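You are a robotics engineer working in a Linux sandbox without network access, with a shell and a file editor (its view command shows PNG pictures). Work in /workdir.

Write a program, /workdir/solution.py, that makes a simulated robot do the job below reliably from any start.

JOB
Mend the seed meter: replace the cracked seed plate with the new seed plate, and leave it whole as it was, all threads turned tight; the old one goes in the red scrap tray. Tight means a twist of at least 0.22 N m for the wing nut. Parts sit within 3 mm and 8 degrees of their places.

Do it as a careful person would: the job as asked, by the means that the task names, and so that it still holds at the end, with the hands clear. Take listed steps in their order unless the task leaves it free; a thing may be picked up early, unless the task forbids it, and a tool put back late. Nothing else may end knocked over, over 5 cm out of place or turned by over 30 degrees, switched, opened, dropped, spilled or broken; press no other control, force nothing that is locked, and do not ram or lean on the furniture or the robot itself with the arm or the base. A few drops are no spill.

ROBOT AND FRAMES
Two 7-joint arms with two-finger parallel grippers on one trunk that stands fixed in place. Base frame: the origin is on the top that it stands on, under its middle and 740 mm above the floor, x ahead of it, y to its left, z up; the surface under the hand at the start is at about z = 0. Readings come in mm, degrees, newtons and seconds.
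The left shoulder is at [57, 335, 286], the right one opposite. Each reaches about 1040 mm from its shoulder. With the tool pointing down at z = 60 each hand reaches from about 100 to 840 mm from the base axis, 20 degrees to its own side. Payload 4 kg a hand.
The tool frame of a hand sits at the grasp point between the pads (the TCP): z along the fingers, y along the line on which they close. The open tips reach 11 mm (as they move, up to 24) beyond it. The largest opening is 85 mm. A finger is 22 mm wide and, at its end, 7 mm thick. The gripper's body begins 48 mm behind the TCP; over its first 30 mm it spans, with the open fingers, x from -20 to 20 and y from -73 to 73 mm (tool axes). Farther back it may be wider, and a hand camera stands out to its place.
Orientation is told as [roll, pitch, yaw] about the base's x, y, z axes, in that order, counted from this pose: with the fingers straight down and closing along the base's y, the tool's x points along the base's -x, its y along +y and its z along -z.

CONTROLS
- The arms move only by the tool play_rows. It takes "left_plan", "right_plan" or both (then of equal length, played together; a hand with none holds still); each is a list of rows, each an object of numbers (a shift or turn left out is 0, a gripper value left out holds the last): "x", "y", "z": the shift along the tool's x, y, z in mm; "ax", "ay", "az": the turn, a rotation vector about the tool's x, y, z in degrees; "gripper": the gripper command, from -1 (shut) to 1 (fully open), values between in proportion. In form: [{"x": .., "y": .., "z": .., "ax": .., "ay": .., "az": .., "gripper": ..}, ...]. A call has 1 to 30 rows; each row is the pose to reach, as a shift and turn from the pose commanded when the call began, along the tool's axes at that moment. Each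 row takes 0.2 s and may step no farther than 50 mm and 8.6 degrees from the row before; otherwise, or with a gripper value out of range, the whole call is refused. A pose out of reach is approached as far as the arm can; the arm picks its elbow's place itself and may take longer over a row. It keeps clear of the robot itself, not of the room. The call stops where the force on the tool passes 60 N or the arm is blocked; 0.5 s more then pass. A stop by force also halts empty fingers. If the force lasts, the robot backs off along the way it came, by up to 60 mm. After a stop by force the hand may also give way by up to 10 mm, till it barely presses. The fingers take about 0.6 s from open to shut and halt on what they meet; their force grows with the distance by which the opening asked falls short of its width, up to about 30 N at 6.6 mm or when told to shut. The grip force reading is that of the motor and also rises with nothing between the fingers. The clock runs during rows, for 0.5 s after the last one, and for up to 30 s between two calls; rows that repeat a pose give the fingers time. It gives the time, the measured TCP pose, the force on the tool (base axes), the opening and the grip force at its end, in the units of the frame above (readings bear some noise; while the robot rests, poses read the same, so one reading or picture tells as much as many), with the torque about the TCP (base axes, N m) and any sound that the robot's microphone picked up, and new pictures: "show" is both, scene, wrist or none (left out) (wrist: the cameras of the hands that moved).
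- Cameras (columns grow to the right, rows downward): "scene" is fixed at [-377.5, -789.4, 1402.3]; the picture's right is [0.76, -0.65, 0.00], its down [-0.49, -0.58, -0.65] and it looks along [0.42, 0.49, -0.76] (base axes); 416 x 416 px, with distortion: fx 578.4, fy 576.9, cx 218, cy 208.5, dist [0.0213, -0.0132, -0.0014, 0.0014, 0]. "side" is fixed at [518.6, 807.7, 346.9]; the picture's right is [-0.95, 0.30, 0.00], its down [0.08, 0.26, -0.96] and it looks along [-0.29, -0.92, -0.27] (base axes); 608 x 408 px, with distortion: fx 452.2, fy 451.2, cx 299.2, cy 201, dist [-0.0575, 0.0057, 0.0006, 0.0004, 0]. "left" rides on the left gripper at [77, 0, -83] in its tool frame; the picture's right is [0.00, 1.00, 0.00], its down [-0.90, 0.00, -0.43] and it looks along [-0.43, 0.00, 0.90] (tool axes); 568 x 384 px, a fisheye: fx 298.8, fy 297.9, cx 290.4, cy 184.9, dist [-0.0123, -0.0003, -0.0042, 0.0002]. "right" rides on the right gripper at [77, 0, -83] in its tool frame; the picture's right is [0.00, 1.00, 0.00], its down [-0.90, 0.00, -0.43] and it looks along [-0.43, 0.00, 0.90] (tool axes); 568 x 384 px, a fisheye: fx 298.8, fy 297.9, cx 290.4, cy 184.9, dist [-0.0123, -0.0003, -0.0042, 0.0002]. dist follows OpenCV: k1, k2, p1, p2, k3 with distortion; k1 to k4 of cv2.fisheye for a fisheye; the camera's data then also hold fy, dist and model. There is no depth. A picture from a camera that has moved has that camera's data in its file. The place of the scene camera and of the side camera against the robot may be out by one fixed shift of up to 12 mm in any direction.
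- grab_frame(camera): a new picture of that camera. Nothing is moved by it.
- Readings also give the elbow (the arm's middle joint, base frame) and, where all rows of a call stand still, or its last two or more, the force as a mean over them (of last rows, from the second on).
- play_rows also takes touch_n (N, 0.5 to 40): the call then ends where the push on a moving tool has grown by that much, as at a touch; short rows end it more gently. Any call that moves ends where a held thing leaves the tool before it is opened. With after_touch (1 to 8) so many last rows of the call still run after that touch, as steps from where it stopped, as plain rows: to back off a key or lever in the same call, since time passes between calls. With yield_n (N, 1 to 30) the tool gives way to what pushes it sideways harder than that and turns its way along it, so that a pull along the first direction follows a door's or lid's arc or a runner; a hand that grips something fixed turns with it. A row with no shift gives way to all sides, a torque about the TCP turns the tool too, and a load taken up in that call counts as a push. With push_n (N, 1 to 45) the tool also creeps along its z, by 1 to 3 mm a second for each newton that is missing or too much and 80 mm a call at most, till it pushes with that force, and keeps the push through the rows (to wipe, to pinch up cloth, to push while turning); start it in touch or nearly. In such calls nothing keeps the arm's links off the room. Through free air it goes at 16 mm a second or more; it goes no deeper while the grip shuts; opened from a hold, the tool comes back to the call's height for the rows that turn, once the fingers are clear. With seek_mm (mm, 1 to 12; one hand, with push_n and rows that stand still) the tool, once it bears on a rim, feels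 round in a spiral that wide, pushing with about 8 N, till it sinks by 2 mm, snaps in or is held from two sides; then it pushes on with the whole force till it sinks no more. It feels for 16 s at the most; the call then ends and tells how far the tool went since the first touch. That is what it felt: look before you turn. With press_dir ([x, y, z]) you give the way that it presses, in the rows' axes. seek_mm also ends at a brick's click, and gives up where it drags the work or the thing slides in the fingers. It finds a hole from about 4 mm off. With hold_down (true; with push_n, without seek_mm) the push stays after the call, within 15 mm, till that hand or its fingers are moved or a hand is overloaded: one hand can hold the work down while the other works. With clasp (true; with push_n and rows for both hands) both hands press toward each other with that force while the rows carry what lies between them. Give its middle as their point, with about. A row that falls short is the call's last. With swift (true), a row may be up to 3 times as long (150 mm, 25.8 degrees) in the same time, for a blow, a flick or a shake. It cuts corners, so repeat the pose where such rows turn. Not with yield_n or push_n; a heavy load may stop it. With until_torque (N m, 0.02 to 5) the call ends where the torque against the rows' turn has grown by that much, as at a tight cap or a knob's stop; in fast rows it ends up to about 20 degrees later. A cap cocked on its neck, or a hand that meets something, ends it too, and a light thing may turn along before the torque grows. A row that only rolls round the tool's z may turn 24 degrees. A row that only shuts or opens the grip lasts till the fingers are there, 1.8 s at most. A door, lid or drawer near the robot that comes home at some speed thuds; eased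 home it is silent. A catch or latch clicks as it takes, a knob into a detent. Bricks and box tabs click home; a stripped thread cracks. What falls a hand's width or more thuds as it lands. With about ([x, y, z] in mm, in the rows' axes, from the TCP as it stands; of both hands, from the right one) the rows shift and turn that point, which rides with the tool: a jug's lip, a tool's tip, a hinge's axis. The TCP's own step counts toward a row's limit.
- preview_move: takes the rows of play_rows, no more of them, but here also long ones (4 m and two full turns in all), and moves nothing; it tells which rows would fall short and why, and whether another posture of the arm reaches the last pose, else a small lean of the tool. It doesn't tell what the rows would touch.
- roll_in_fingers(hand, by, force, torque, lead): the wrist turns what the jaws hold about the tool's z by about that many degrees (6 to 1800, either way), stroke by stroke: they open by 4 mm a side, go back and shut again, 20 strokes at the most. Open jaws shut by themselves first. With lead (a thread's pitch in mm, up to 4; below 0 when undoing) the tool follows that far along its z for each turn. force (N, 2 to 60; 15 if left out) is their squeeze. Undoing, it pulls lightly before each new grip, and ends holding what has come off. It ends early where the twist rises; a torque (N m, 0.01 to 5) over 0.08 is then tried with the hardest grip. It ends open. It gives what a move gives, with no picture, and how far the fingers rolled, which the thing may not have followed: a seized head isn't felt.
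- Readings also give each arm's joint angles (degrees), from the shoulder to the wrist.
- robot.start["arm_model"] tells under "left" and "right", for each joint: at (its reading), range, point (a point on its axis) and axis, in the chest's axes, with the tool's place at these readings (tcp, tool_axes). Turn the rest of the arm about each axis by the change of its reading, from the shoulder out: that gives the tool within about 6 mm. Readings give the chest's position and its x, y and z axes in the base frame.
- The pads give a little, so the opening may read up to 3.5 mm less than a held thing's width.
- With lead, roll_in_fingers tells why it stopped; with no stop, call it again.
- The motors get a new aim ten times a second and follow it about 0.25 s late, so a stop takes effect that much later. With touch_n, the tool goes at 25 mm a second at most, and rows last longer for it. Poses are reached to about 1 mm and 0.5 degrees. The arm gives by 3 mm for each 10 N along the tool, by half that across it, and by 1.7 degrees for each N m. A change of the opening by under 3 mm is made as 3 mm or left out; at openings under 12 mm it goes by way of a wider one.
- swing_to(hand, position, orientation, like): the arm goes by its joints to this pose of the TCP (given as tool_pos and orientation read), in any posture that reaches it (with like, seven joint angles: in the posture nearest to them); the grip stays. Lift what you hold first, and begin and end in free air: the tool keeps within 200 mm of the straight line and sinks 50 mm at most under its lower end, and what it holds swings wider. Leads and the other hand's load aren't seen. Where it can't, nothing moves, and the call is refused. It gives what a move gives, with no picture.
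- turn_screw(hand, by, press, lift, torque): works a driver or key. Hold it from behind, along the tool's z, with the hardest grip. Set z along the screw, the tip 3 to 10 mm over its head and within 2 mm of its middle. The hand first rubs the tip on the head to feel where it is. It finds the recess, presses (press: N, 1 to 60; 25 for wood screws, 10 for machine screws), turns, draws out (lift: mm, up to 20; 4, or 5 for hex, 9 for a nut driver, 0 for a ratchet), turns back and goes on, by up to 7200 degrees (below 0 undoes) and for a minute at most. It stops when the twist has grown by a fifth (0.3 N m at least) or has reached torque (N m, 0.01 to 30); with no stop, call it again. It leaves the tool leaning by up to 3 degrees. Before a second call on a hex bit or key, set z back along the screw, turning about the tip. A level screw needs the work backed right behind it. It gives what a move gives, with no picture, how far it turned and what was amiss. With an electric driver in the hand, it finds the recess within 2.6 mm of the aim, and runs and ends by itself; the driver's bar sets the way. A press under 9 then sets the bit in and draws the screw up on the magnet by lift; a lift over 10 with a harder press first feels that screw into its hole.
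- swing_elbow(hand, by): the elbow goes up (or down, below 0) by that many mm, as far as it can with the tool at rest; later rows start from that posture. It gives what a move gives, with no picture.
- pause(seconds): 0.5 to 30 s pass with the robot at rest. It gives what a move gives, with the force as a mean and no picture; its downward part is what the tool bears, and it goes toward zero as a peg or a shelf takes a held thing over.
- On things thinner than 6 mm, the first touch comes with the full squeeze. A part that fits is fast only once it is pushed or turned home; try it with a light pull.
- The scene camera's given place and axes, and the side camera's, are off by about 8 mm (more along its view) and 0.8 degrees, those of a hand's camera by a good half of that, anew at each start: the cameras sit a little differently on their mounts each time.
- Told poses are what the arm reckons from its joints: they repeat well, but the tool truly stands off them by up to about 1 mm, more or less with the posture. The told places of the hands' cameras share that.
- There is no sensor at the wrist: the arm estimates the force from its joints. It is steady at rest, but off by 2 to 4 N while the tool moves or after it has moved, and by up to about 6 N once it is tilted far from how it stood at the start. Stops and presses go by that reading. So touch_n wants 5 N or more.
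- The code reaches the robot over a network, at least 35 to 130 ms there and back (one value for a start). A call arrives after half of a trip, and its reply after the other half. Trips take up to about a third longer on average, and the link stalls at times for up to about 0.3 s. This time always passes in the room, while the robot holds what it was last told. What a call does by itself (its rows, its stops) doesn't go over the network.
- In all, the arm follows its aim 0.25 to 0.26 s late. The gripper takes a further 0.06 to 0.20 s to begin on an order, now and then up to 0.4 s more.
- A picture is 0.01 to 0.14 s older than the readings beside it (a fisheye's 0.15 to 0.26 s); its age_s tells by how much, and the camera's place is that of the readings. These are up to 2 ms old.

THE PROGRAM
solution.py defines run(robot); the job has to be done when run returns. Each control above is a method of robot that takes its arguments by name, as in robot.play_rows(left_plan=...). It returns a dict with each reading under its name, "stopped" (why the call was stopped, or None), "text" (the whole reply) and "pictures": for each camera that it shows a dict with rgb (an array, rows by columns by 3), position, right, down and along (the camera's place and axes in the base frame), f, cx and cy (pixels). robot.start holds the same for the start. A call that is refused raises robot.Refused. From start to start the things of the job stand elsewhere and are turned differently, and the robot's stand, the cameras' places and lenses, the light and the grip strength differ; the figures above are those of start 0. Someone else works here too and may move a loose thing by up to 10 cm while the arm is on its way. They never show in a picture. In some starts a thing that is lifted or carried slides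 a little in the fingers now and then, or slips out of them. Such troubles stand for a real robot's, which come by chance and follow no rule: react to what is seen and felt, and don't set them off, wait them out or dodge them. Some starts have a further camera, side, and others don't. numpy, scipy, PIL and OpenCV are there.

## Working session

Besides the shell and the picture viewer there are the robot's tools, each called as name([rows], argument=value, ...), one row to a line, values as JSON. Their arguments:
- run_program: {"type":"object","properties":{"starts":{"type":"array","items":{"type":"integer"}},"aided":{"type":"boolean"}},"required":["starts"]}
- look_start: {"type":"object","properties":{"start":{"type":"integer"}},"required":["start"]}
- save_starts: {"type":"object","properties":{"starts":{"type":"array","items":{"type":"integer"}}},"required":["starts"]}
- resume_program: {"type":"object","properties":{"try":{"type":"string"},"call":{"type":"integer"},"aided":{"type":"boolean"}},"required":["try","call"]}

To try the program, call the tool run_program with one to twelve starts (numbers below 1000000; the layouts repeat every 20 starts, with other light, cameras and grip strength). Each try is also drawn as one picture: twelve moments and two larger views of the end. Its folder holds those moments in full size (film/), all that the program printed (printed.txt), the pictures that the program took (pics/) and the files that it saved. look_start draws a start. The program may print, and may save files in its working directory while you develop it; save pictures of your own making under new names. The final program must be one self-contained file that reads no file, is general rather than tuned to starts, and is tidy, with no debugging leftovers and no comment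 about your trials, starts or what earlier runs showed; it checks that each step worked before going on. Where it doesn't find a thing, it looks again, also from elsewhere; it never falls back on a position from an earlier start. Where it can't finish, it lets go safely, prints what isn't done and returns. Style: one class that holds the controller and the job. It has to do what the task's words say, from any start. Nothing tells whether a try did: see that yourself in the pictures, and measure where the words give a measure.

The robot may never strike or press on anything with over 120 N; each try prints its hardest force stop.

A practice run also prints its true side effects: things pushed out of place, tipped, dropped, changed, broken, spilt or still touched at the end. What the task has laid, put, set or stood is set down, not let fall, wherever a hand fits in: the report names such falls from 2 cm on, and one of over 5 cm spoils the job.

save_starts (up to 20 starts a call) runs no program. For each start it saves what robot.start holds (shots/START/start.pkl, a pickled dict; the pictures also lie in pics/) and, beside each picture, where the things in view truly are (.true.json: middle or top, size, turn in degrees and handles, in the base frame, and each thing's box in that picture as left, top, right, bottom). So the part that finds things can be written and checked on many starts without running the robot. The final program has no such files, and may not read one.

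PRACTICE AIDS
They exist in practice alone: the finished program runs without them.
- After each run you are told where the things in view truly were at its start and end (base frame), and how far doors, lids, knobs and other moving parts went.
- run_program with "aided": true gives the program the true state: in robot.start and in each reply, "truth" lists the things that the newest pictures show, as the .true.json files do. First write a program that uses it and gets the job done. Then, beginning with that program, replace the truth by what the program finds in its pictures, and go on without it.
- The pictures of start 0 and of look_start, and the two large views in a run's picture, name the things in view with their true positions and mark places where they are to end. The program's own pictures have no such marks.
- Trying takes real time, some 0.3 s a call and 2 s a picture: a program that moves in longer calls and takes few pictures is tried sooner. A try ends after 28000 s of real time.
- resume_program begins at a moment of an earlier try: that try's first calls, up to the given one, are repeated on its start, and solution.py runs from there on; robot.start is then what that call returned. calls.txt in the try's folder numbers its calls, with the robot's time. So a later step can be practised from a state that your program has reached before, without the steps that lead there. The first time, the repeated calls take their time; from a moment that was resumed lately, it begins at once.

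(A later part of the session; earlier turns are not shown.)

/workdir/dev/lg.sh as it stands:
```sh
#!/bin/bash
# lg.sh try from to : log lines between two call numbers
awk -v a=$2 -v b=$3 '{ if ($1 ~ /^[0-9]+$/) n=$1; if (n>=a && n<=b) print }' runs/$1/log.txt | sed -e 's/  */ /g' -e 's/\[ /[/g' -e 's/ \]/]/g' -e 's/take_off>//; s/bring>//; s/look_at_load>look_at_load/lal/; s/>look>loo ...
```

```bash
cd /workdir; dev/lg.sh 013_start0 0 130 230
```

```text
== survey the bench 0.0 call 0
1 1.2 survey>move r [432.8 -80. 390.2] [0.1 -0.1 0.] w 85.1 F [-0.3 1.6 -0.4] Tz -0.09 J [21 20 -20 68 7 93 140] 
2 13.5 survey>swing r [85.8 -628.7 390.4] [0.1 -0.1 5.1] w 85.1 F [0.9 2.4 -3.4] Tz -0.08 J [-81 -2 4 93 0 89 -90] 
3 14.4 survey>move l [428.4 306.7 390.2] [0.1 -0.2 0.] w 85.1 F [0.4 -0.5 0.7] Tz -0.03 J [-35 12 -49 82 9 90 167] 
4 18.0 discover>wide_views>travel>swing l [314.6 75.4 449.7] [0. 19.6 0.1] w 85.1 F [1.6 0.7 0.8] Tz -0.05 J [29 18 -10 62 -10 115 138] 
5 19.2 discover>wide_views>travel>move l [314.6 76.5 450.4] [0. 20.4 0.1] w 85.1 F [1.2 -0.1 -0.1] Tz -0.06 J [29 19 -10 61 -10 116 138] 
6 LOOK discover>wide_views
 note meter 0.69 [289.2 44.5 0.1] yaw -0.1 tilt 0.0 None
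7 29.2 gauge_camera>look_round>travel>swing l [279. 57.4 390.3] [0.1 0. 128.9] w 85.1 F [1.9 1.3 1.8] Tz -0.09 J [50 5 0 86 0 89 0] 
8 31.2 gauge_camera>look_round>travel>move l [289.3 44.5 169.6] [0. 0. 128.4] w 85.1 F [-0.2 -0.3 0.2] Tz 0.06 J [49 18 -2 113 1 49 0] 
9 33.5 gauge_camera>gauge_camera>look_round>twist l [289.4 44.3 169.5] [0. 0.1 -116.5] w 85.1 F [-1.3 -1.7 0.6] Tz 0.07 J [105 40 84 115 -44 68 -66] 
10 LOOK gauge_camera>look_round
11 37.6 gauge_camera>gauge_camera>look_round>twist l [289.2 44.4 169.2] [0. -0.2 13.5] w 85.1 F [1.8 -0.7 1.6] Tz 0.05 J [2 46 -82 112 50 70 64] 
12 LOOK gauge_camera>look_round
13 40.0 gauge_camera>gauge_camera>look_round>twist l [289.1 43.8 169.3] [-0.2 -0.2 128.6] w 85.1 F [0.2 1.1 0.1] Tz -0.02 J [52 18 1 113 0 49 0] 
14 LOOK gauge_camera>look_round
 gauge [2.2 -2.8 2.2 -0.3 0.4 0.1] [290.2 50.5 0.] -0.20
 note nut 0.81 [290.1 50.4 78.2] yaw 90.2 tilt 0.0 ('err', ([0.1, 0.4, 0.2]), -90.0, 0)
 note tray 0.95 [311.1 -238.7 -0.] yaw 89.9 tilt 0.0 ('err', ([1.1, 1.3, -0.5]), -90.0, 0)
 note new plate 0.86 [242.7 305.1 0.] yaw -4.9 tilt 0.0 ('err', ([-0.3, 1.1, 0.]), 145.0, 0)
== take off the wing nut 40.0 call 14
15 43.8 unscrew_nut>reach_for_nut>travel>move l [290.1 51. 170.5] [0.2 0.4 129.5] w 54.5 F [-0.3 -2.3 1.7] Tz -0.01 J [51 17 1 114 -1 48 1] 
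16 LOOK unscrew_nut>reach_for_nut
 meter [290. 50.4 -0.1] -0.21
 note nut 0.87 [289.8 50.2 78.1] yaw 89.9 tilt 0.2 ('err', ([-0.2, 0.3, 0.1]), -90.0, 0)
17 48.5 unscrew_nut>reach_for_nut>travel>swing l [289.6 50.6 169.8] [0.3 0. -157.9] w 54.5 F [1.2 -1. -1.1] Tz -0.06 J [50 17 0 114 0 48 -72] 
18 49.6 unscrew_nut>reach_for_nut>travel>move l [289.8 50. 170.2] [-0.4 0.2 -157.4] w 54.5 F [-0.6 -0.9 0.4] Tz -0.19 J [51 18 0 114 0 49 -73] 
19 51.4 unscrew_nut>reach_for_nut>twist l [290.2 50.5 170.] [0.1 -0.3 112.4] w 54.5 F [1. 0. 0.4] Tz -0.15 J [4 35 -69 112 38 60 -22] 
20 52.4 unscrew_nut>reach_for_nut>move l [289.7 49.9 136.4] [-0.1 0. 112.5] w 54.5 F [-0.2 -1.6 -0.1] Tz -0.05 J [7 37 -64 115 42 54 -26] 
21 53.2 unscrew_nut>reach_for_nut>grasp>move l [290.2 50.7 136.4] [-0.1 0.1 112.5] w 54.5 F [0.1 -1.7 0.2] Tz -0.1 J [7 37 -64 115 42 54 -26] 
22 55.3 unscrew_nut>reach_for_nut>grasp>move l [290. 50. 105.8] [-0.1 0. 112.5] w 54.5 F [1.5 -0.5 1.4] Tz -0.05 J [10 40 -61 118 47 51 -30] 
23 56.9 unscrew_nut>reach_for_nut>grasp>grip l [290.1 50. 105.8] [-0.2 0.1 112.5] w 16.8 F [1.6 -0.6 1.] Tz -0.03 J [10 40 -61 118 47 51 -30] 
24 59.8 unscrew_nut>turn_nut>twist l [290.3 50.2 107.2] [-0.1 -0.2 -67.3] w 17.2 F [1.3 3.9 -4.] Tz -0.1 J [98 42 72 121 -50 56 -110] 
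25 63.6 unscrew_nut>twist l [290.6 50. 107.] [-0.1 -0.1 112.1] w 54.5 F [0.1 -1.1 1.2] Tz -0.03 J [10 40 -60 117 46 51 -29] 
26 66.9 unscrew_nut>turn_nut>twist l [289.9 50.3 107.6] [0.1 -0.1 -67.4] w 17.2 F [5.7 2.6 -3.7] Tz -0.18 J [98 42 72 120 -50 56 -111] 
27 70.7 unscrew_nut>twist l [290.9 50.3 107.5] [0. -0.1 112.5] w 54.5 F [-0.4 0.7 -0.3] Tz -0.12 J [10 40 -60 117 46 51 -29] 
28 74.0 unscrew_nut>turn_nut>twist l [289.8 50.6 108.] [0.1 0. -67.2] w 17.2 F [2.9 1.1 -3.8] Tz -0.09 J [98 42 72 120 -50 56 -111] 
29 78.1 unscrew_nut>twist l [290.8 50. 107.5] [0. 0.1 112.] w 54.5 F [-0.2 1.1 1.2] Tz -0.02 J [10 40 -61 117 46 51 -28] 
30 81.4 unscrew_nut>turn_nut>twist l [289.9 50.3 108.6] [0.2 0. -67.5] w 17.2 F [4. 2. -4.4] Tz -0.15 J [98 42 72 120 -50 56 -111] 
31 85.3 unscrew_nut>twist l [290.4 50.1 108.5] [0. 0.1 112.1] w 54.5 F [0.3 -1.8 0.2] Tz -0.05 J [10 40 -60 117 46 51 -28] 
32 88.5 unscrew_nut>turn_nut>twist l [290. 50.2 109.1] [0.1 0. -67.6] w 17.2 F [2.3 2.8 -3.7] Tz -0.12 J [98 42 73 120 -50 57 -111] 
33 92.8 unscrew_nut>twist l [290.4 50.1 108.6] [-0.1 0. 112.4] w 54.5 F [0.5 -0.1 0.7] Tz -0.04 J [10 39 -60 117 46 51 -28] 
34 96.1 unscrew_nut>turn_nut>twist l [290.1 49.8 109.9] [0.1 -0.1 -67.4] w 17.2 F [3.3 2.4 -2.8] Tz -0.14 J [98 42 73 120 -50 57 -111] 
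35 100.3 unscrew_nut>twist l [290. 49.9 109.] [0.1 0.2 112.3] w 54.5 F [0.3 -1.3 0.2] Tz -0.02 J [10 39 -60 117 45 50 -28] 
36 103.6 unscrew_nut>turn_nut>twist l [290. 49.9 110.3] [0.1 -0.2 -67.2] w 17.2 F [1.4 2.1 -4.9] Tz -0.04 J [98 42 73 120 -50 57 -111] 
37 107.9 unscrew_nut>twist l [290.4 50.3 109.5] [0. -0.1 112.2] w 54.5 F [0.4 0.1 0.8] Tz 0.03 J [10 39 -60 117 45 51 -28] 
38 111.2 unscrew_nut>turn_nut>twist l [290.3 49.7 110.8] [0. 0.2 -67.2] w 17.2 F [2.6 2. -4.1] Tz -0.05 J [98 42 73 120 -49 57 -111] 
39 115.5 unscrew_nut>twist l [290.2 50.1 110.9] [0. 0.2 112.1] w 54.5 F [0.1 -0.6 2.6] Tz -0.07 J [10 39 -60 117 45 50 -28] 
40 119.1 unscrew_nut>turn_nut>twist l [290.4 49.7 111.8] [0. 0.1 -67.4] w 17.2 F [1.9 0.4 -2.7] Tz 0.03 J [98 42 73 120 -49 57 -111] 
41 123.2 unscrew_nut>twist l [290.5 49.9 111.4] [-0.1 0. 112.2] w 54.5 F [-0.1 -1.1 0.4] Tz -0.05 J [10 39 -60 117 45 51 -28] 
42 126.5 unscrew_nut>turn_nut>twist l [290.1 50.3 112.2] [-0.2 -0.1 -67.5] w 17.2 F [1.8 2.4 -5.4] Tz -0.06 J [98 42 73 120 -49 57 -111] 
43 130.7 unscrew_nut>twist l [290.6 49.8 111.9] [0. -0.1 112.2] w 54.5 F [-1.2 -0.6 0.4] Tz -0.04 J [10 39 -60 117 45 51 -28] 
44 134.0 unscrew_nut>turn_nut>twist l [290. 50.2 112.7] [-0.2 -0.1 -67.3] w 17.2 F [2.6 2.6 -4.7] Tz -0.08 J [98 42 73 120 -49 57 -111] 
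45 138.1 unscrew_nut>twist l [290.7 49.7 112.2] [0. 0.1 112.1] w 54.5 F [1.4 -0.5 1.3] Tz -0.02 J [10 39 -60 117 45 51 -27] 
46 141.8 unscrew_nut>turn_nut>twist l [290.4 49.7 113.4] [0. 0.2 -67.7] w 17.2 F [0.8 1.8 -4.6] Tz -0.19 J [98 42 73 120 -49 58 -111] 
47 145.7 unscrew_nut>twist l [290.2 50.2 113.4] [-0.1 0. 112.2] w 54.5 F [-0.1 -0.5 0.7] Tz -0.11 J [10 39 -60 117 44 51 -27] 
48 149.3 unscrew_nut>turn_nut>twist l [290.2 49.6 115.5] [0.1 -0.1 -67.8] w 16.8 F [1. -1.5 0.] Tz -0.07 J [99 41 73 120 -49 57 -111] MOVED nut [290.0, 50.0, 97.0]->[290.0, 50.0, 99.0] yaw 89.0 tilt 0
49 150.9 unscrew_nut>move l [289.6 49.7 125.4] [0.1 -0.1 -67.9] w 16.8 F [0.6 -0.5 -1.] Tz -0.09 J [100 40 75 119 -47 58 -112] MOVED nut [290.0, 50.0, 99.0]->[290.0, 50.0, 109.0] yaw 89.0 tilt 0
50 LOOK unscrew_nut>lift
51 152.0 unscrew_nut>lift>move l [290.2 49.9 129.9] [0.1 0. -67.9] w 16.8 F [-1.3 0. -2.1] Tz -0.19 J [100 40 75 119 -46 59 -113] load-err [0.5 0. -0.1] tilt 0/0
52 LOOK lal load-err [0.5 0. -0.1] tilt 0/0
 load nut [0. 0.2 0.] [0.1 -0. -0.] at [290.7 50.1 101.9] yaw -90.9 tilt 0.0
 goal nut set_down [347.5 216. 28.] -90 pitch 0 tilt 0 cost 3
53 154.8 put_down>move l [346.7 216.2 129.6] [0.1 0.1 -89.4] w 16.8 F [0. -0.6 -0.5] Tz -0.12 J [73 29 70 128 -37 48 -69] load-err [0.2 0.2 -0.4] tilt 1/0
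54 156.5 put_down>set_down>move l [346.9 216.1 46.4] [-0.4 0.2 -90.4] w 16.8 F [0.4 -1.1 1.5] Tz 0.12 J [59 38 52 133 -56 36 -53] load-err [0.3 0.2 -0.6] tilt 1/1
55 158.8 put_down>set_down>move l [347.5 215.8 27.6] [0. -0.2 -90.] w 16.8 F [1.3 -1.9 -0.5] Tz -0.06 J [56 41 49 134 -63 34 -47] stopped in row 8 (left hand): the force on the tool changed by as much as was asked; the c load-err 
56 160.2 put_down>release>grip l [347.5 215.8 27.6] [0. -0.2 -90.] w 39.1 F [1.3 -1.8 -1.1] Tz -0.07 J [56 41 49 134 -63 34 -47] 
57 161.8 put_down>release>move l [347. 216.2 87.8] [0. -0.2 -90.] w 39.1 F [1.1 -0.1 -1.8] Tz -0.11 J [65 33 61 131 -46 42 -61] 
58 LOOK put_down
 note nut 0.88 [347.6 215.9 -0.4] yaw -112.8 tilt 0.1 ('err', ([-0.4, -0.1, -0.4]), 67.0, 0)
== take off the cone 161.8 call 58
 plan cone left pick [290.2 50.5 81.] -120 pitch 0 w 52 cost 1 cpu 0.3
59 163.2 approach>travel>rise>move l [347.6 215.7 170.4] [0.2 -0.3 -90.] w 39.1 F [0.8 -0.5 -1.1] Tz -0.16 J [80 24 77 124 -30 54 -75] 
60 164.8 approach>travel>move l [385.4 199.9 389.6] [0.1 0. -89.9] w 39.1 F [1. -0.3 -0.2] Tz -0.22 J [90 16 90 88 -16 92 -91] 
61 169.6 approach>travel>swing l [282.4 59.6 390.2] [-0.1 -0.2 -120.3] w 39.1 F [0.4 -1.1 -0.1] Tz -0.04 J [55 5 5 86 -1 89 -109] 
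62 171.2 approach>travel>move l [290.8 50.9 170.2] [0. 0.3 -120.2] w 74.3 F [2.4 -2.6 0.9] Tz -0.09 J [49 18 -1 114 1 49 -111] 
63 172.3 approach>travel>move l [290.3 51.1 125.5] [0.1 -0.2 -120.2] w 74.3 F [1.3 -1.1 0.8] Tz 0.01 J [49 22 -1 118 1 40 -110] 
64 LOOK approach
 note cone 0.67 [290. 49.7 57.9] yaw -0.4 tilt 0.3 ('err', ([0. , -0.3, -0.1]), -90.0, 0)
65 173.2 grasp>move l [289.9 49.3 111.2] [-0.2 0.3 -120.3] w 74.3 F [-0.1 -0.7 -0.9] Tz 0.02 J [50 24 -1 118 1 38 -111] 
66 175.4 grasp>move l [290.6 49.8 80.4] [-0.3 -0.2 -120.2] w 74.3 F [-0.2 -1.3 1.2] Tz 0.09 J [49 28 -1 120 0 32 -110] 
67 176.8 grasp>grip l [290.5 49.9 80.3] [-0.4 -0.2 -120.3] w 52.0 F [-0.1 -1.3 1.4] Tz 0.04 J [49 28 -1 120 0 32 -110] 
68 LOOK lift
69 178.2 lift>move l [289.8 49.3 124.9] [-0.3 -0.2 -120.2] w 52.0 F [1. -1.1 -0.5] Tz -0.12 J [49 22 -1 117 0 40 -110] load-err [0.3 0. -0.5] tilt 0/0
70 LOOK lal load-err [0.3 0. -0.5] tilt 0/0
 load cone [-0.1 -0. -0.2] [-0. -0. -0.] at [289.3 49. 102.7] yaw -0.3 tilt 0.2
 goal cone set_down [432.5 216.3 22.4] -120 pitch 0 tilt 0 cost 5
71 181.3 put_down>move l [432.7 215.8 124.5] [0.1 0.1 -120.3] w 52.0 F [-0.5 -2. -1.2] Tz -0.01 J [18 25 2 113 -1 42 -76] load-err [-0.7 -0.5 0.3] tilt 1/0
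72 183.1 put_down>set_down>move l [432.7 216.5 40.] [0. -0.4 -119.7] w 52.0 F [0.8 -1.1 0.4] Tz 0.07 J [18 36 2 117 -3 28 -74] load-err [0.2 0.1 -0.2] tilt 1/0
73 185.4 put_down>set_down>move l [432.7 216.4 22.3] [-0.1 -0.4 -120.2] w 52.0 F [-0.5 -0.1 0.7] Tz 0.05 J [18 38 2 117 -3 25 -73] stopped in row 8 (left hand): the force on the tool changed by as much as was asked; the c load-err
74 186.5 put_down>release>grip l [432.8 216.4 22.3] [0. -0.4 -120.2] w 74.3 F [-0.1 -0.2 1.] Tz 0.04 J [18 38 2 117 -3 25 -73] 
75 188.1 put_down>release>move l [432.4 215.9 82.8] [0. -0.4 -120.2] w 74.3 F [0.3 -0.4 -0.2] Tz -0.07 J [18 30 2 115 -3 35 -74] 
76 LOOK put_down
 note cone 0.86 [433. 216.3 0.] yaw -0.4 tilt 0.2 ('err', ([-0. , 0.3, 0.]), -90.0, 0)
== take off the brush 188.1 call 76
 plan brush left pick [367.2 50.2 67.5] 180 pitch 0 w 52 cost 11 cpu 0.1
77 189.4 approach>travel>rise>move l [432.4 216. 169.7] [0.1 -0.3 -120.2] w 74.3 F [-0.3 1.1 -0.9] Tz -0.09 J [19 20 3 109 -2 50 -74] 
78 191.7 approach>travel>move l [367.8 49.9 170.] [-0.4 -0.3 -179.9] w 74.3 F [1.5 -0.6 0.2] Tz -0.11 J [33 24 -13 103 7 53 -49] 
79 193.1 approach>travel>move l [367.1 49.6 112.9] [0.5 0. 179.6] w 74.3 F [1.1 1.5 -0.9] Tz 0.01 J [33 30 -12 109 8 42 -50] 
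80 LOOK approach
 note brush 0.77 [366.7 50.1 44.] yaw 0.1 tilt 0.3 ('err', ([-0.9, 0.1, -0.]), -90.0, 0)
81 194.4 grasp>move l [366. 50.9 97.2] [-0.1 0.3 -179.9] w 74.3 F [1.2 0.3 0.9] Tz -0.05 J [34 31 -11 110 9 40 -51] 
82 196.4 grasp>move l [367.2 50.4 67.4] [-0.1 0.3 -179.9] w 74.3 F [-0.2 -0.6 1.7] Tz -0.04 J [35 35 -10 111 10 35 -52] 
83 198.2 grasp>grip l [367.6 50.1 67.3] [0. 0.3 -180.] w 52.0 F [0.5 -2.4 1.1] Tz -0.01 J [35 35 -10 111 10 35 -52] 
84 LOOK lift
85 199.9 lift>move l [367.5 49.7 126.6] [0. 0.3 -179.9] w 52.0 F [0.4 -0.3 -1.] Tz -0.12 J [34 28 -12 108 8 45 -50] load-err [-1.2 -0.4 -0.5] tilt 0/0
86 LOOK lal load-err [-1.2 -0.4 -0.5] tilt 0/0
 load brush [0.2 -0.1 0.2] [-0. -0.1 0.2] at [366.5 49.9 103.3] yaw 0.6 tilt 0.0
 goal brush set_down [155.2 -120.1 24.3] 180 pitch 0 tilt 0 cost 4
87 203.3 put_down>move l [154.5 -119.3 126.4] [-0.1 0.3 -179.9] w 52.0 F [1.4 1.3 -0.4] Tz 0.03 J [70 33 -13 99 10 49 -87] load-err [-1. -0.2 0.1] tilt 0/0
88 205.1 put_down>set_down>move l [155.2 -119.9 41.6] [-0.1 0.3 -180.] w 52.0 F [-0.1 -0.6 0.5] Tz 0.01 J [71 41 -10 103 12 37 -88] load-err [-0.3 0.2 -0.7] tilt 0/0
89 207.3 put_down>set_down>move l [155.7 -121. 24.9] [0. 0.3 -180.] w 52.0 F [-0.2 -0.5 2.] Tz -0.16 J [72 43 -10 103 12 35 -89] stopped in row 8 (left hand): the force on the tool changed by as much as was asked; the c load-err [
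90 208.7 put_down>release>grip l [155.7 -121. 24.9] [0. 0.3 -180.] w 74.1 F [-0.3 -0.5 1.4] Tz -0.15 J [72 43 -10 103 12 35 -89] MOVED brush [143.0, -121.0, 9.0]->[144.0, -121.0, 8.0] yaw -90.0 tilt 3
91 210.2 put_down>release>move l [154.9 -120.7 85.1] [0.3 0.4 179.7] w 74.1 F [-1.1 -1.3 -1.6] Tz -0.11 J [71 37 -11 101 10 43 -87] 
92 LOOK put_down
 note brush 0.97 [156.4 -120.6 1.8] yaw 0.3 tilt 1.6 ('err', ([0.1, 0.3, 1.1]), -90.0, 3)
== put the cracked plate in the scrap tray 210.2 call 92
 note tray 0.81 [310.5 -237.5 -0.1] yaw 90.0 tilt 0.1 ('err', ([0.5, 2.5, -0.6]), -90.0, 0)
 plan old plate left pick [290.2 50.5 67.] 180 pitch 0 w 33.6 cost 9 cpu 0.1
93 211.7 approach>travel>rise>move l [155.1 -120.2 170.2] [0.4 0.4 179.7] w 74.1 F [1.4 0.6 0.8] Tz 0.02 J [70 29 -13 96 8 56 -85] 
94 213.3 approach>travel>move l [290.5 51.2 169.5] [0.2 -0.1 179.6] w 55.9 F [-1.2 -1.9 1.1] Tz -0.05 J [42 18 -10 114 4 48 -54] 
95 214.7 approach>travel>move l [290. 50.2 112.2] [-0.3 -0.3 -179.9] w 55.9 F [-0.3 0.1 2.1] Tz -0.02 J [43 24 -9 118 6 38 -56] 
96 LOOK approach
 note old plate 0.90 [289.6 50.2 36.1] yaw -0.1 tilt 0.1 ('err', ([-0.4, 0.2, 0.1]), -90.0, 0)
97 215.6 scrap_old_plate>grasp>move l [289.1 49.8 97.1] [-0.1 0.4 -180.] w 55.9 F [-0.8 -0.4 -0.6] Tz 0.03 J [44 26 -8 119 7 35 -58] 
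98 217.8 scrap_old_plate>grasp>move l [290.1 50.3 67.3] [0.3 0.1 -180.] w 55.9 F [-1.2 -1.4 1.9] Tz 0.01 J [45 30 -8 121 8 29 -58] 
99 219.7 scrap_old_plate>grasp>grip l [290.1 50.3 67.2] [0.3 0.1 -180.] w 33.6 F [0.2 -1. 2.5] Tz 0.0 J [45 30 -8 121 8 29 -58] 
100 LOOK lift
101 221.6 scrap_old_plate>lift>move l [290.6 50.3 133.1] [0.1 -0.1 180.] w 33.6 F [-2.1 -0.6 -1.] Tz -0.13 J [43 22 -10 117 5 42 -56] load-err [-0.1 0.3 0.] tilt 0/0
102 LOOK lal load-err [-0.1 0.3 0.] tilt 0/0
 load old plate [-0.1 0.1 -0.2] [-0. 0. 0.1] at [289.8 50.3 102.2] yaw -0.1 tilt 0.2
 goal old plate lay_in_tray [311.2 -237.4 34.8] -180 pitch 0 tilt 0 cost 0
103 225.2 scrap_old_plate>put_down>move l [309.8 -237.4 132.9] [0.3 0.2 180.] w 33.6 F [-0.7 1.7 -0.3] Tz 0.0 J [62 51 -9 60 7 69 -70] load-err [-0.9 0.5 0.] tilt 0/0
104 LOOK put_down>lay_in_tray load-err [-0.9 0.5 0.] tilt 0/0
 note tray 0.95 [311.5 -238.6 0.2] yaw 90.0 tilt 0.2 ('err', ([1.5, 1.5, -0.3]), -90.0, 0)
105 226.1 put_down>lay_in_tray>move l [312.4 -238.5 133.] [0.3 0.2 179.9] w 33.6 F [-0.6 1.3 -1.5] Tz -0.07 J [62 51 -9 60 7 69 -70] load-err [-0.3 0.4 0.1] tilt 0/0
106 227.8 put_down>lay_in_tray>set_down>move l [312.1 -238.3 52.3] [0.5 0. -179.8] w 33.6 F [0.1 0.8 -0.3] Tz 0.07 J [62 56 -8 64 8 59 -71] load-err [-0.7 0.5 0.4] tilt 0/0
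107 230.5 put_down>lay_in_tray>set_down>move l [312.8 -239.2 35.] [0.3 0.1 -179.8] w 33.6 F [0.3 -3.4 0.1] Tz 0.05 J [62 58 -8 64 8 58 -71] stopped in row 8 (left hand): the force on the tool changed by as much as was asked; the c
108 231.7 put_down>release>grip l [312. -238.3 35.2] [0.4 0.1 -179.8] w 55.9 F [1.1 -2.7 0.2] Tz -0.07 J [62 58 -8 65 8 58 -71] 
109 233.4 put_down>release>move l [311.9 -238.9 95.5] [0.4 0.1 -179.7] w 55.9 F [1.4 -1.1 -2.1] Tz -0.16 J [62 53 -8 62 7 65 -70] 
110 LOOK put_down
 note old plate 0.92 [312. -238.9 3.6] yaw 0.2 tilt 0.1 ('err', ([0. , 0.1, -0.4]), -90.0, 0)
== fit the new plate 233.4 call 110
 plan new plate right pick [242.7 305.1 31.] 175 pitch 0 w 33.6 cost 25 cpu 0.1
111 234.7 approach>use>rise>move l [311.8 -238.6 169.3] [0.4 0.1 -179.8] w 55.9 F [0.5 -0.9 -1.] Tz 0.01 J [63 49 -8 56 6 74 -70] 
112 237.0 approach>use>move l [201.6 9.7 391.] [-0.1 -0.1 -179.7] w 55.9 F [0.7 1.3 -0.7] Tz -0.05 J [57 5 -10 86 1 89 -67] 
113 243.9 approach>use>swing l [86.2 628.8 390.2] [0. 0. -5.1] w 55.9 F [1.7 -0.7 -1.] Tz -0.14 J [-78 -2 7 93 0 89 -90] 
114 250.8 gauge_camera>look_round>travel>swing r [241.2 -30.3 389.8] [-0.1 -0.1 -121.3] w 85.1 F [0.1 1.1 -0.7] Tz -0.01 J [57 5 -2 86 0 89 0] 
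115 252.9 gauge_camera>look_round>travel>move r [290.7 50.3 170.2] [0. 0. -121.2] w 85.1 F [-0.3 0.3 0.6] Tz -0.05 J [58 27 -1 99 1 54 0] 
116 255.3 gauge_camera>gauge_camera>look_round>twist r [290.2 50.5 170.9] [0.2 0.1 -6.1] w 85.1 F [0.7 0.9 -2.7] Tz -0.06 J [16 57 -84 97 57 81 65] 
117 LOOK gauge_camera>look_round
118 259.2 gauge_camera>gauge_camera>look_round>twist r [290.3 50.9 170.6] [-0.2 -0.1 123.9] w 85.1 F [0.3 2.5 0.6] Tz -0.12 J [105 58 93 101 -58 87 -61] 
119 LOOK gauge_camera>look_round
120 261.8 gauge_camera>gauge_camera>look_round>twist r [290.3 50.9 170.7] [0.3 0. -120.8] w 85.1 F [0.4 1.3 -0.6] Tz -0.1 J [66 27 10 99 -5 55 6] 
121 LOOK gauge_camera>look_round
 gauge [-5.3 -1.8 5.3 -0.3 -0.3 0.] [289. 49.6 0.] 0.12
122 263.9 approach>travel>move r [241.4 -31.4 389.9] [-0.3 0.2 -120.9] w 85.1 F [1.5 0.4 -1.1] Tz -0.08 J [66 4 9 87 -1 89 2] 
123 268.7 approach>travel>swing r [156.1 6.2 389.8] [0. 0. 175.3] w 85.1 F [-1.5 0.7 -1.4] Tz -0.12 J [77 5 4 86 0 89 -78] 
124 271.1 approach>travel>move r [244.4 305.7 170.4] [0.2 0.2 174.8] w 55.9 F [0. 0.7 -1.1] Tz -0.08 J [74 56 -1 41 1 83 -79] 
125 272.6 approach>travel>move r [242.6 304.3 75.5] [-0.1 -0.2 175.3] w 55.9 F [1.6 0.7 -2.2] Tz -0.09 J [73 60 -1 50 1 70 -79] 
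126 LOOK approach
 note new plate 0.88 [241. 304.4 -0.2] yaw -5.0 tilt 0.1 ('err', ([-2. , 0.4, -0.2]), 145.0, 0)
127 273.6 fit>grasp>move r [240.9 304.9 61.2] [0. 0.3 174.8] w 56.4 F [-0.8 0.8 -0.8] Tz 0.02 J [74 61 -1 51 1 68 -80] 
128 275.8 fit>grasp>move r [240.8 304.3 30.3] [0.1 0.2 174.8] w 55.9 F [0. 1.6 1.2] Tz 0.02 J [74 63 -1 52 1 64 -80] 
129 277.1 fit>grasp>grip r [241. 304.2 30.7] [-0.2 -0.1 174.8] w 33.6 F [-0.9 1.2 1.6] Tz 0.0 J [74 63 -1 53 1 64 -79] 
130 LOOK lift
```

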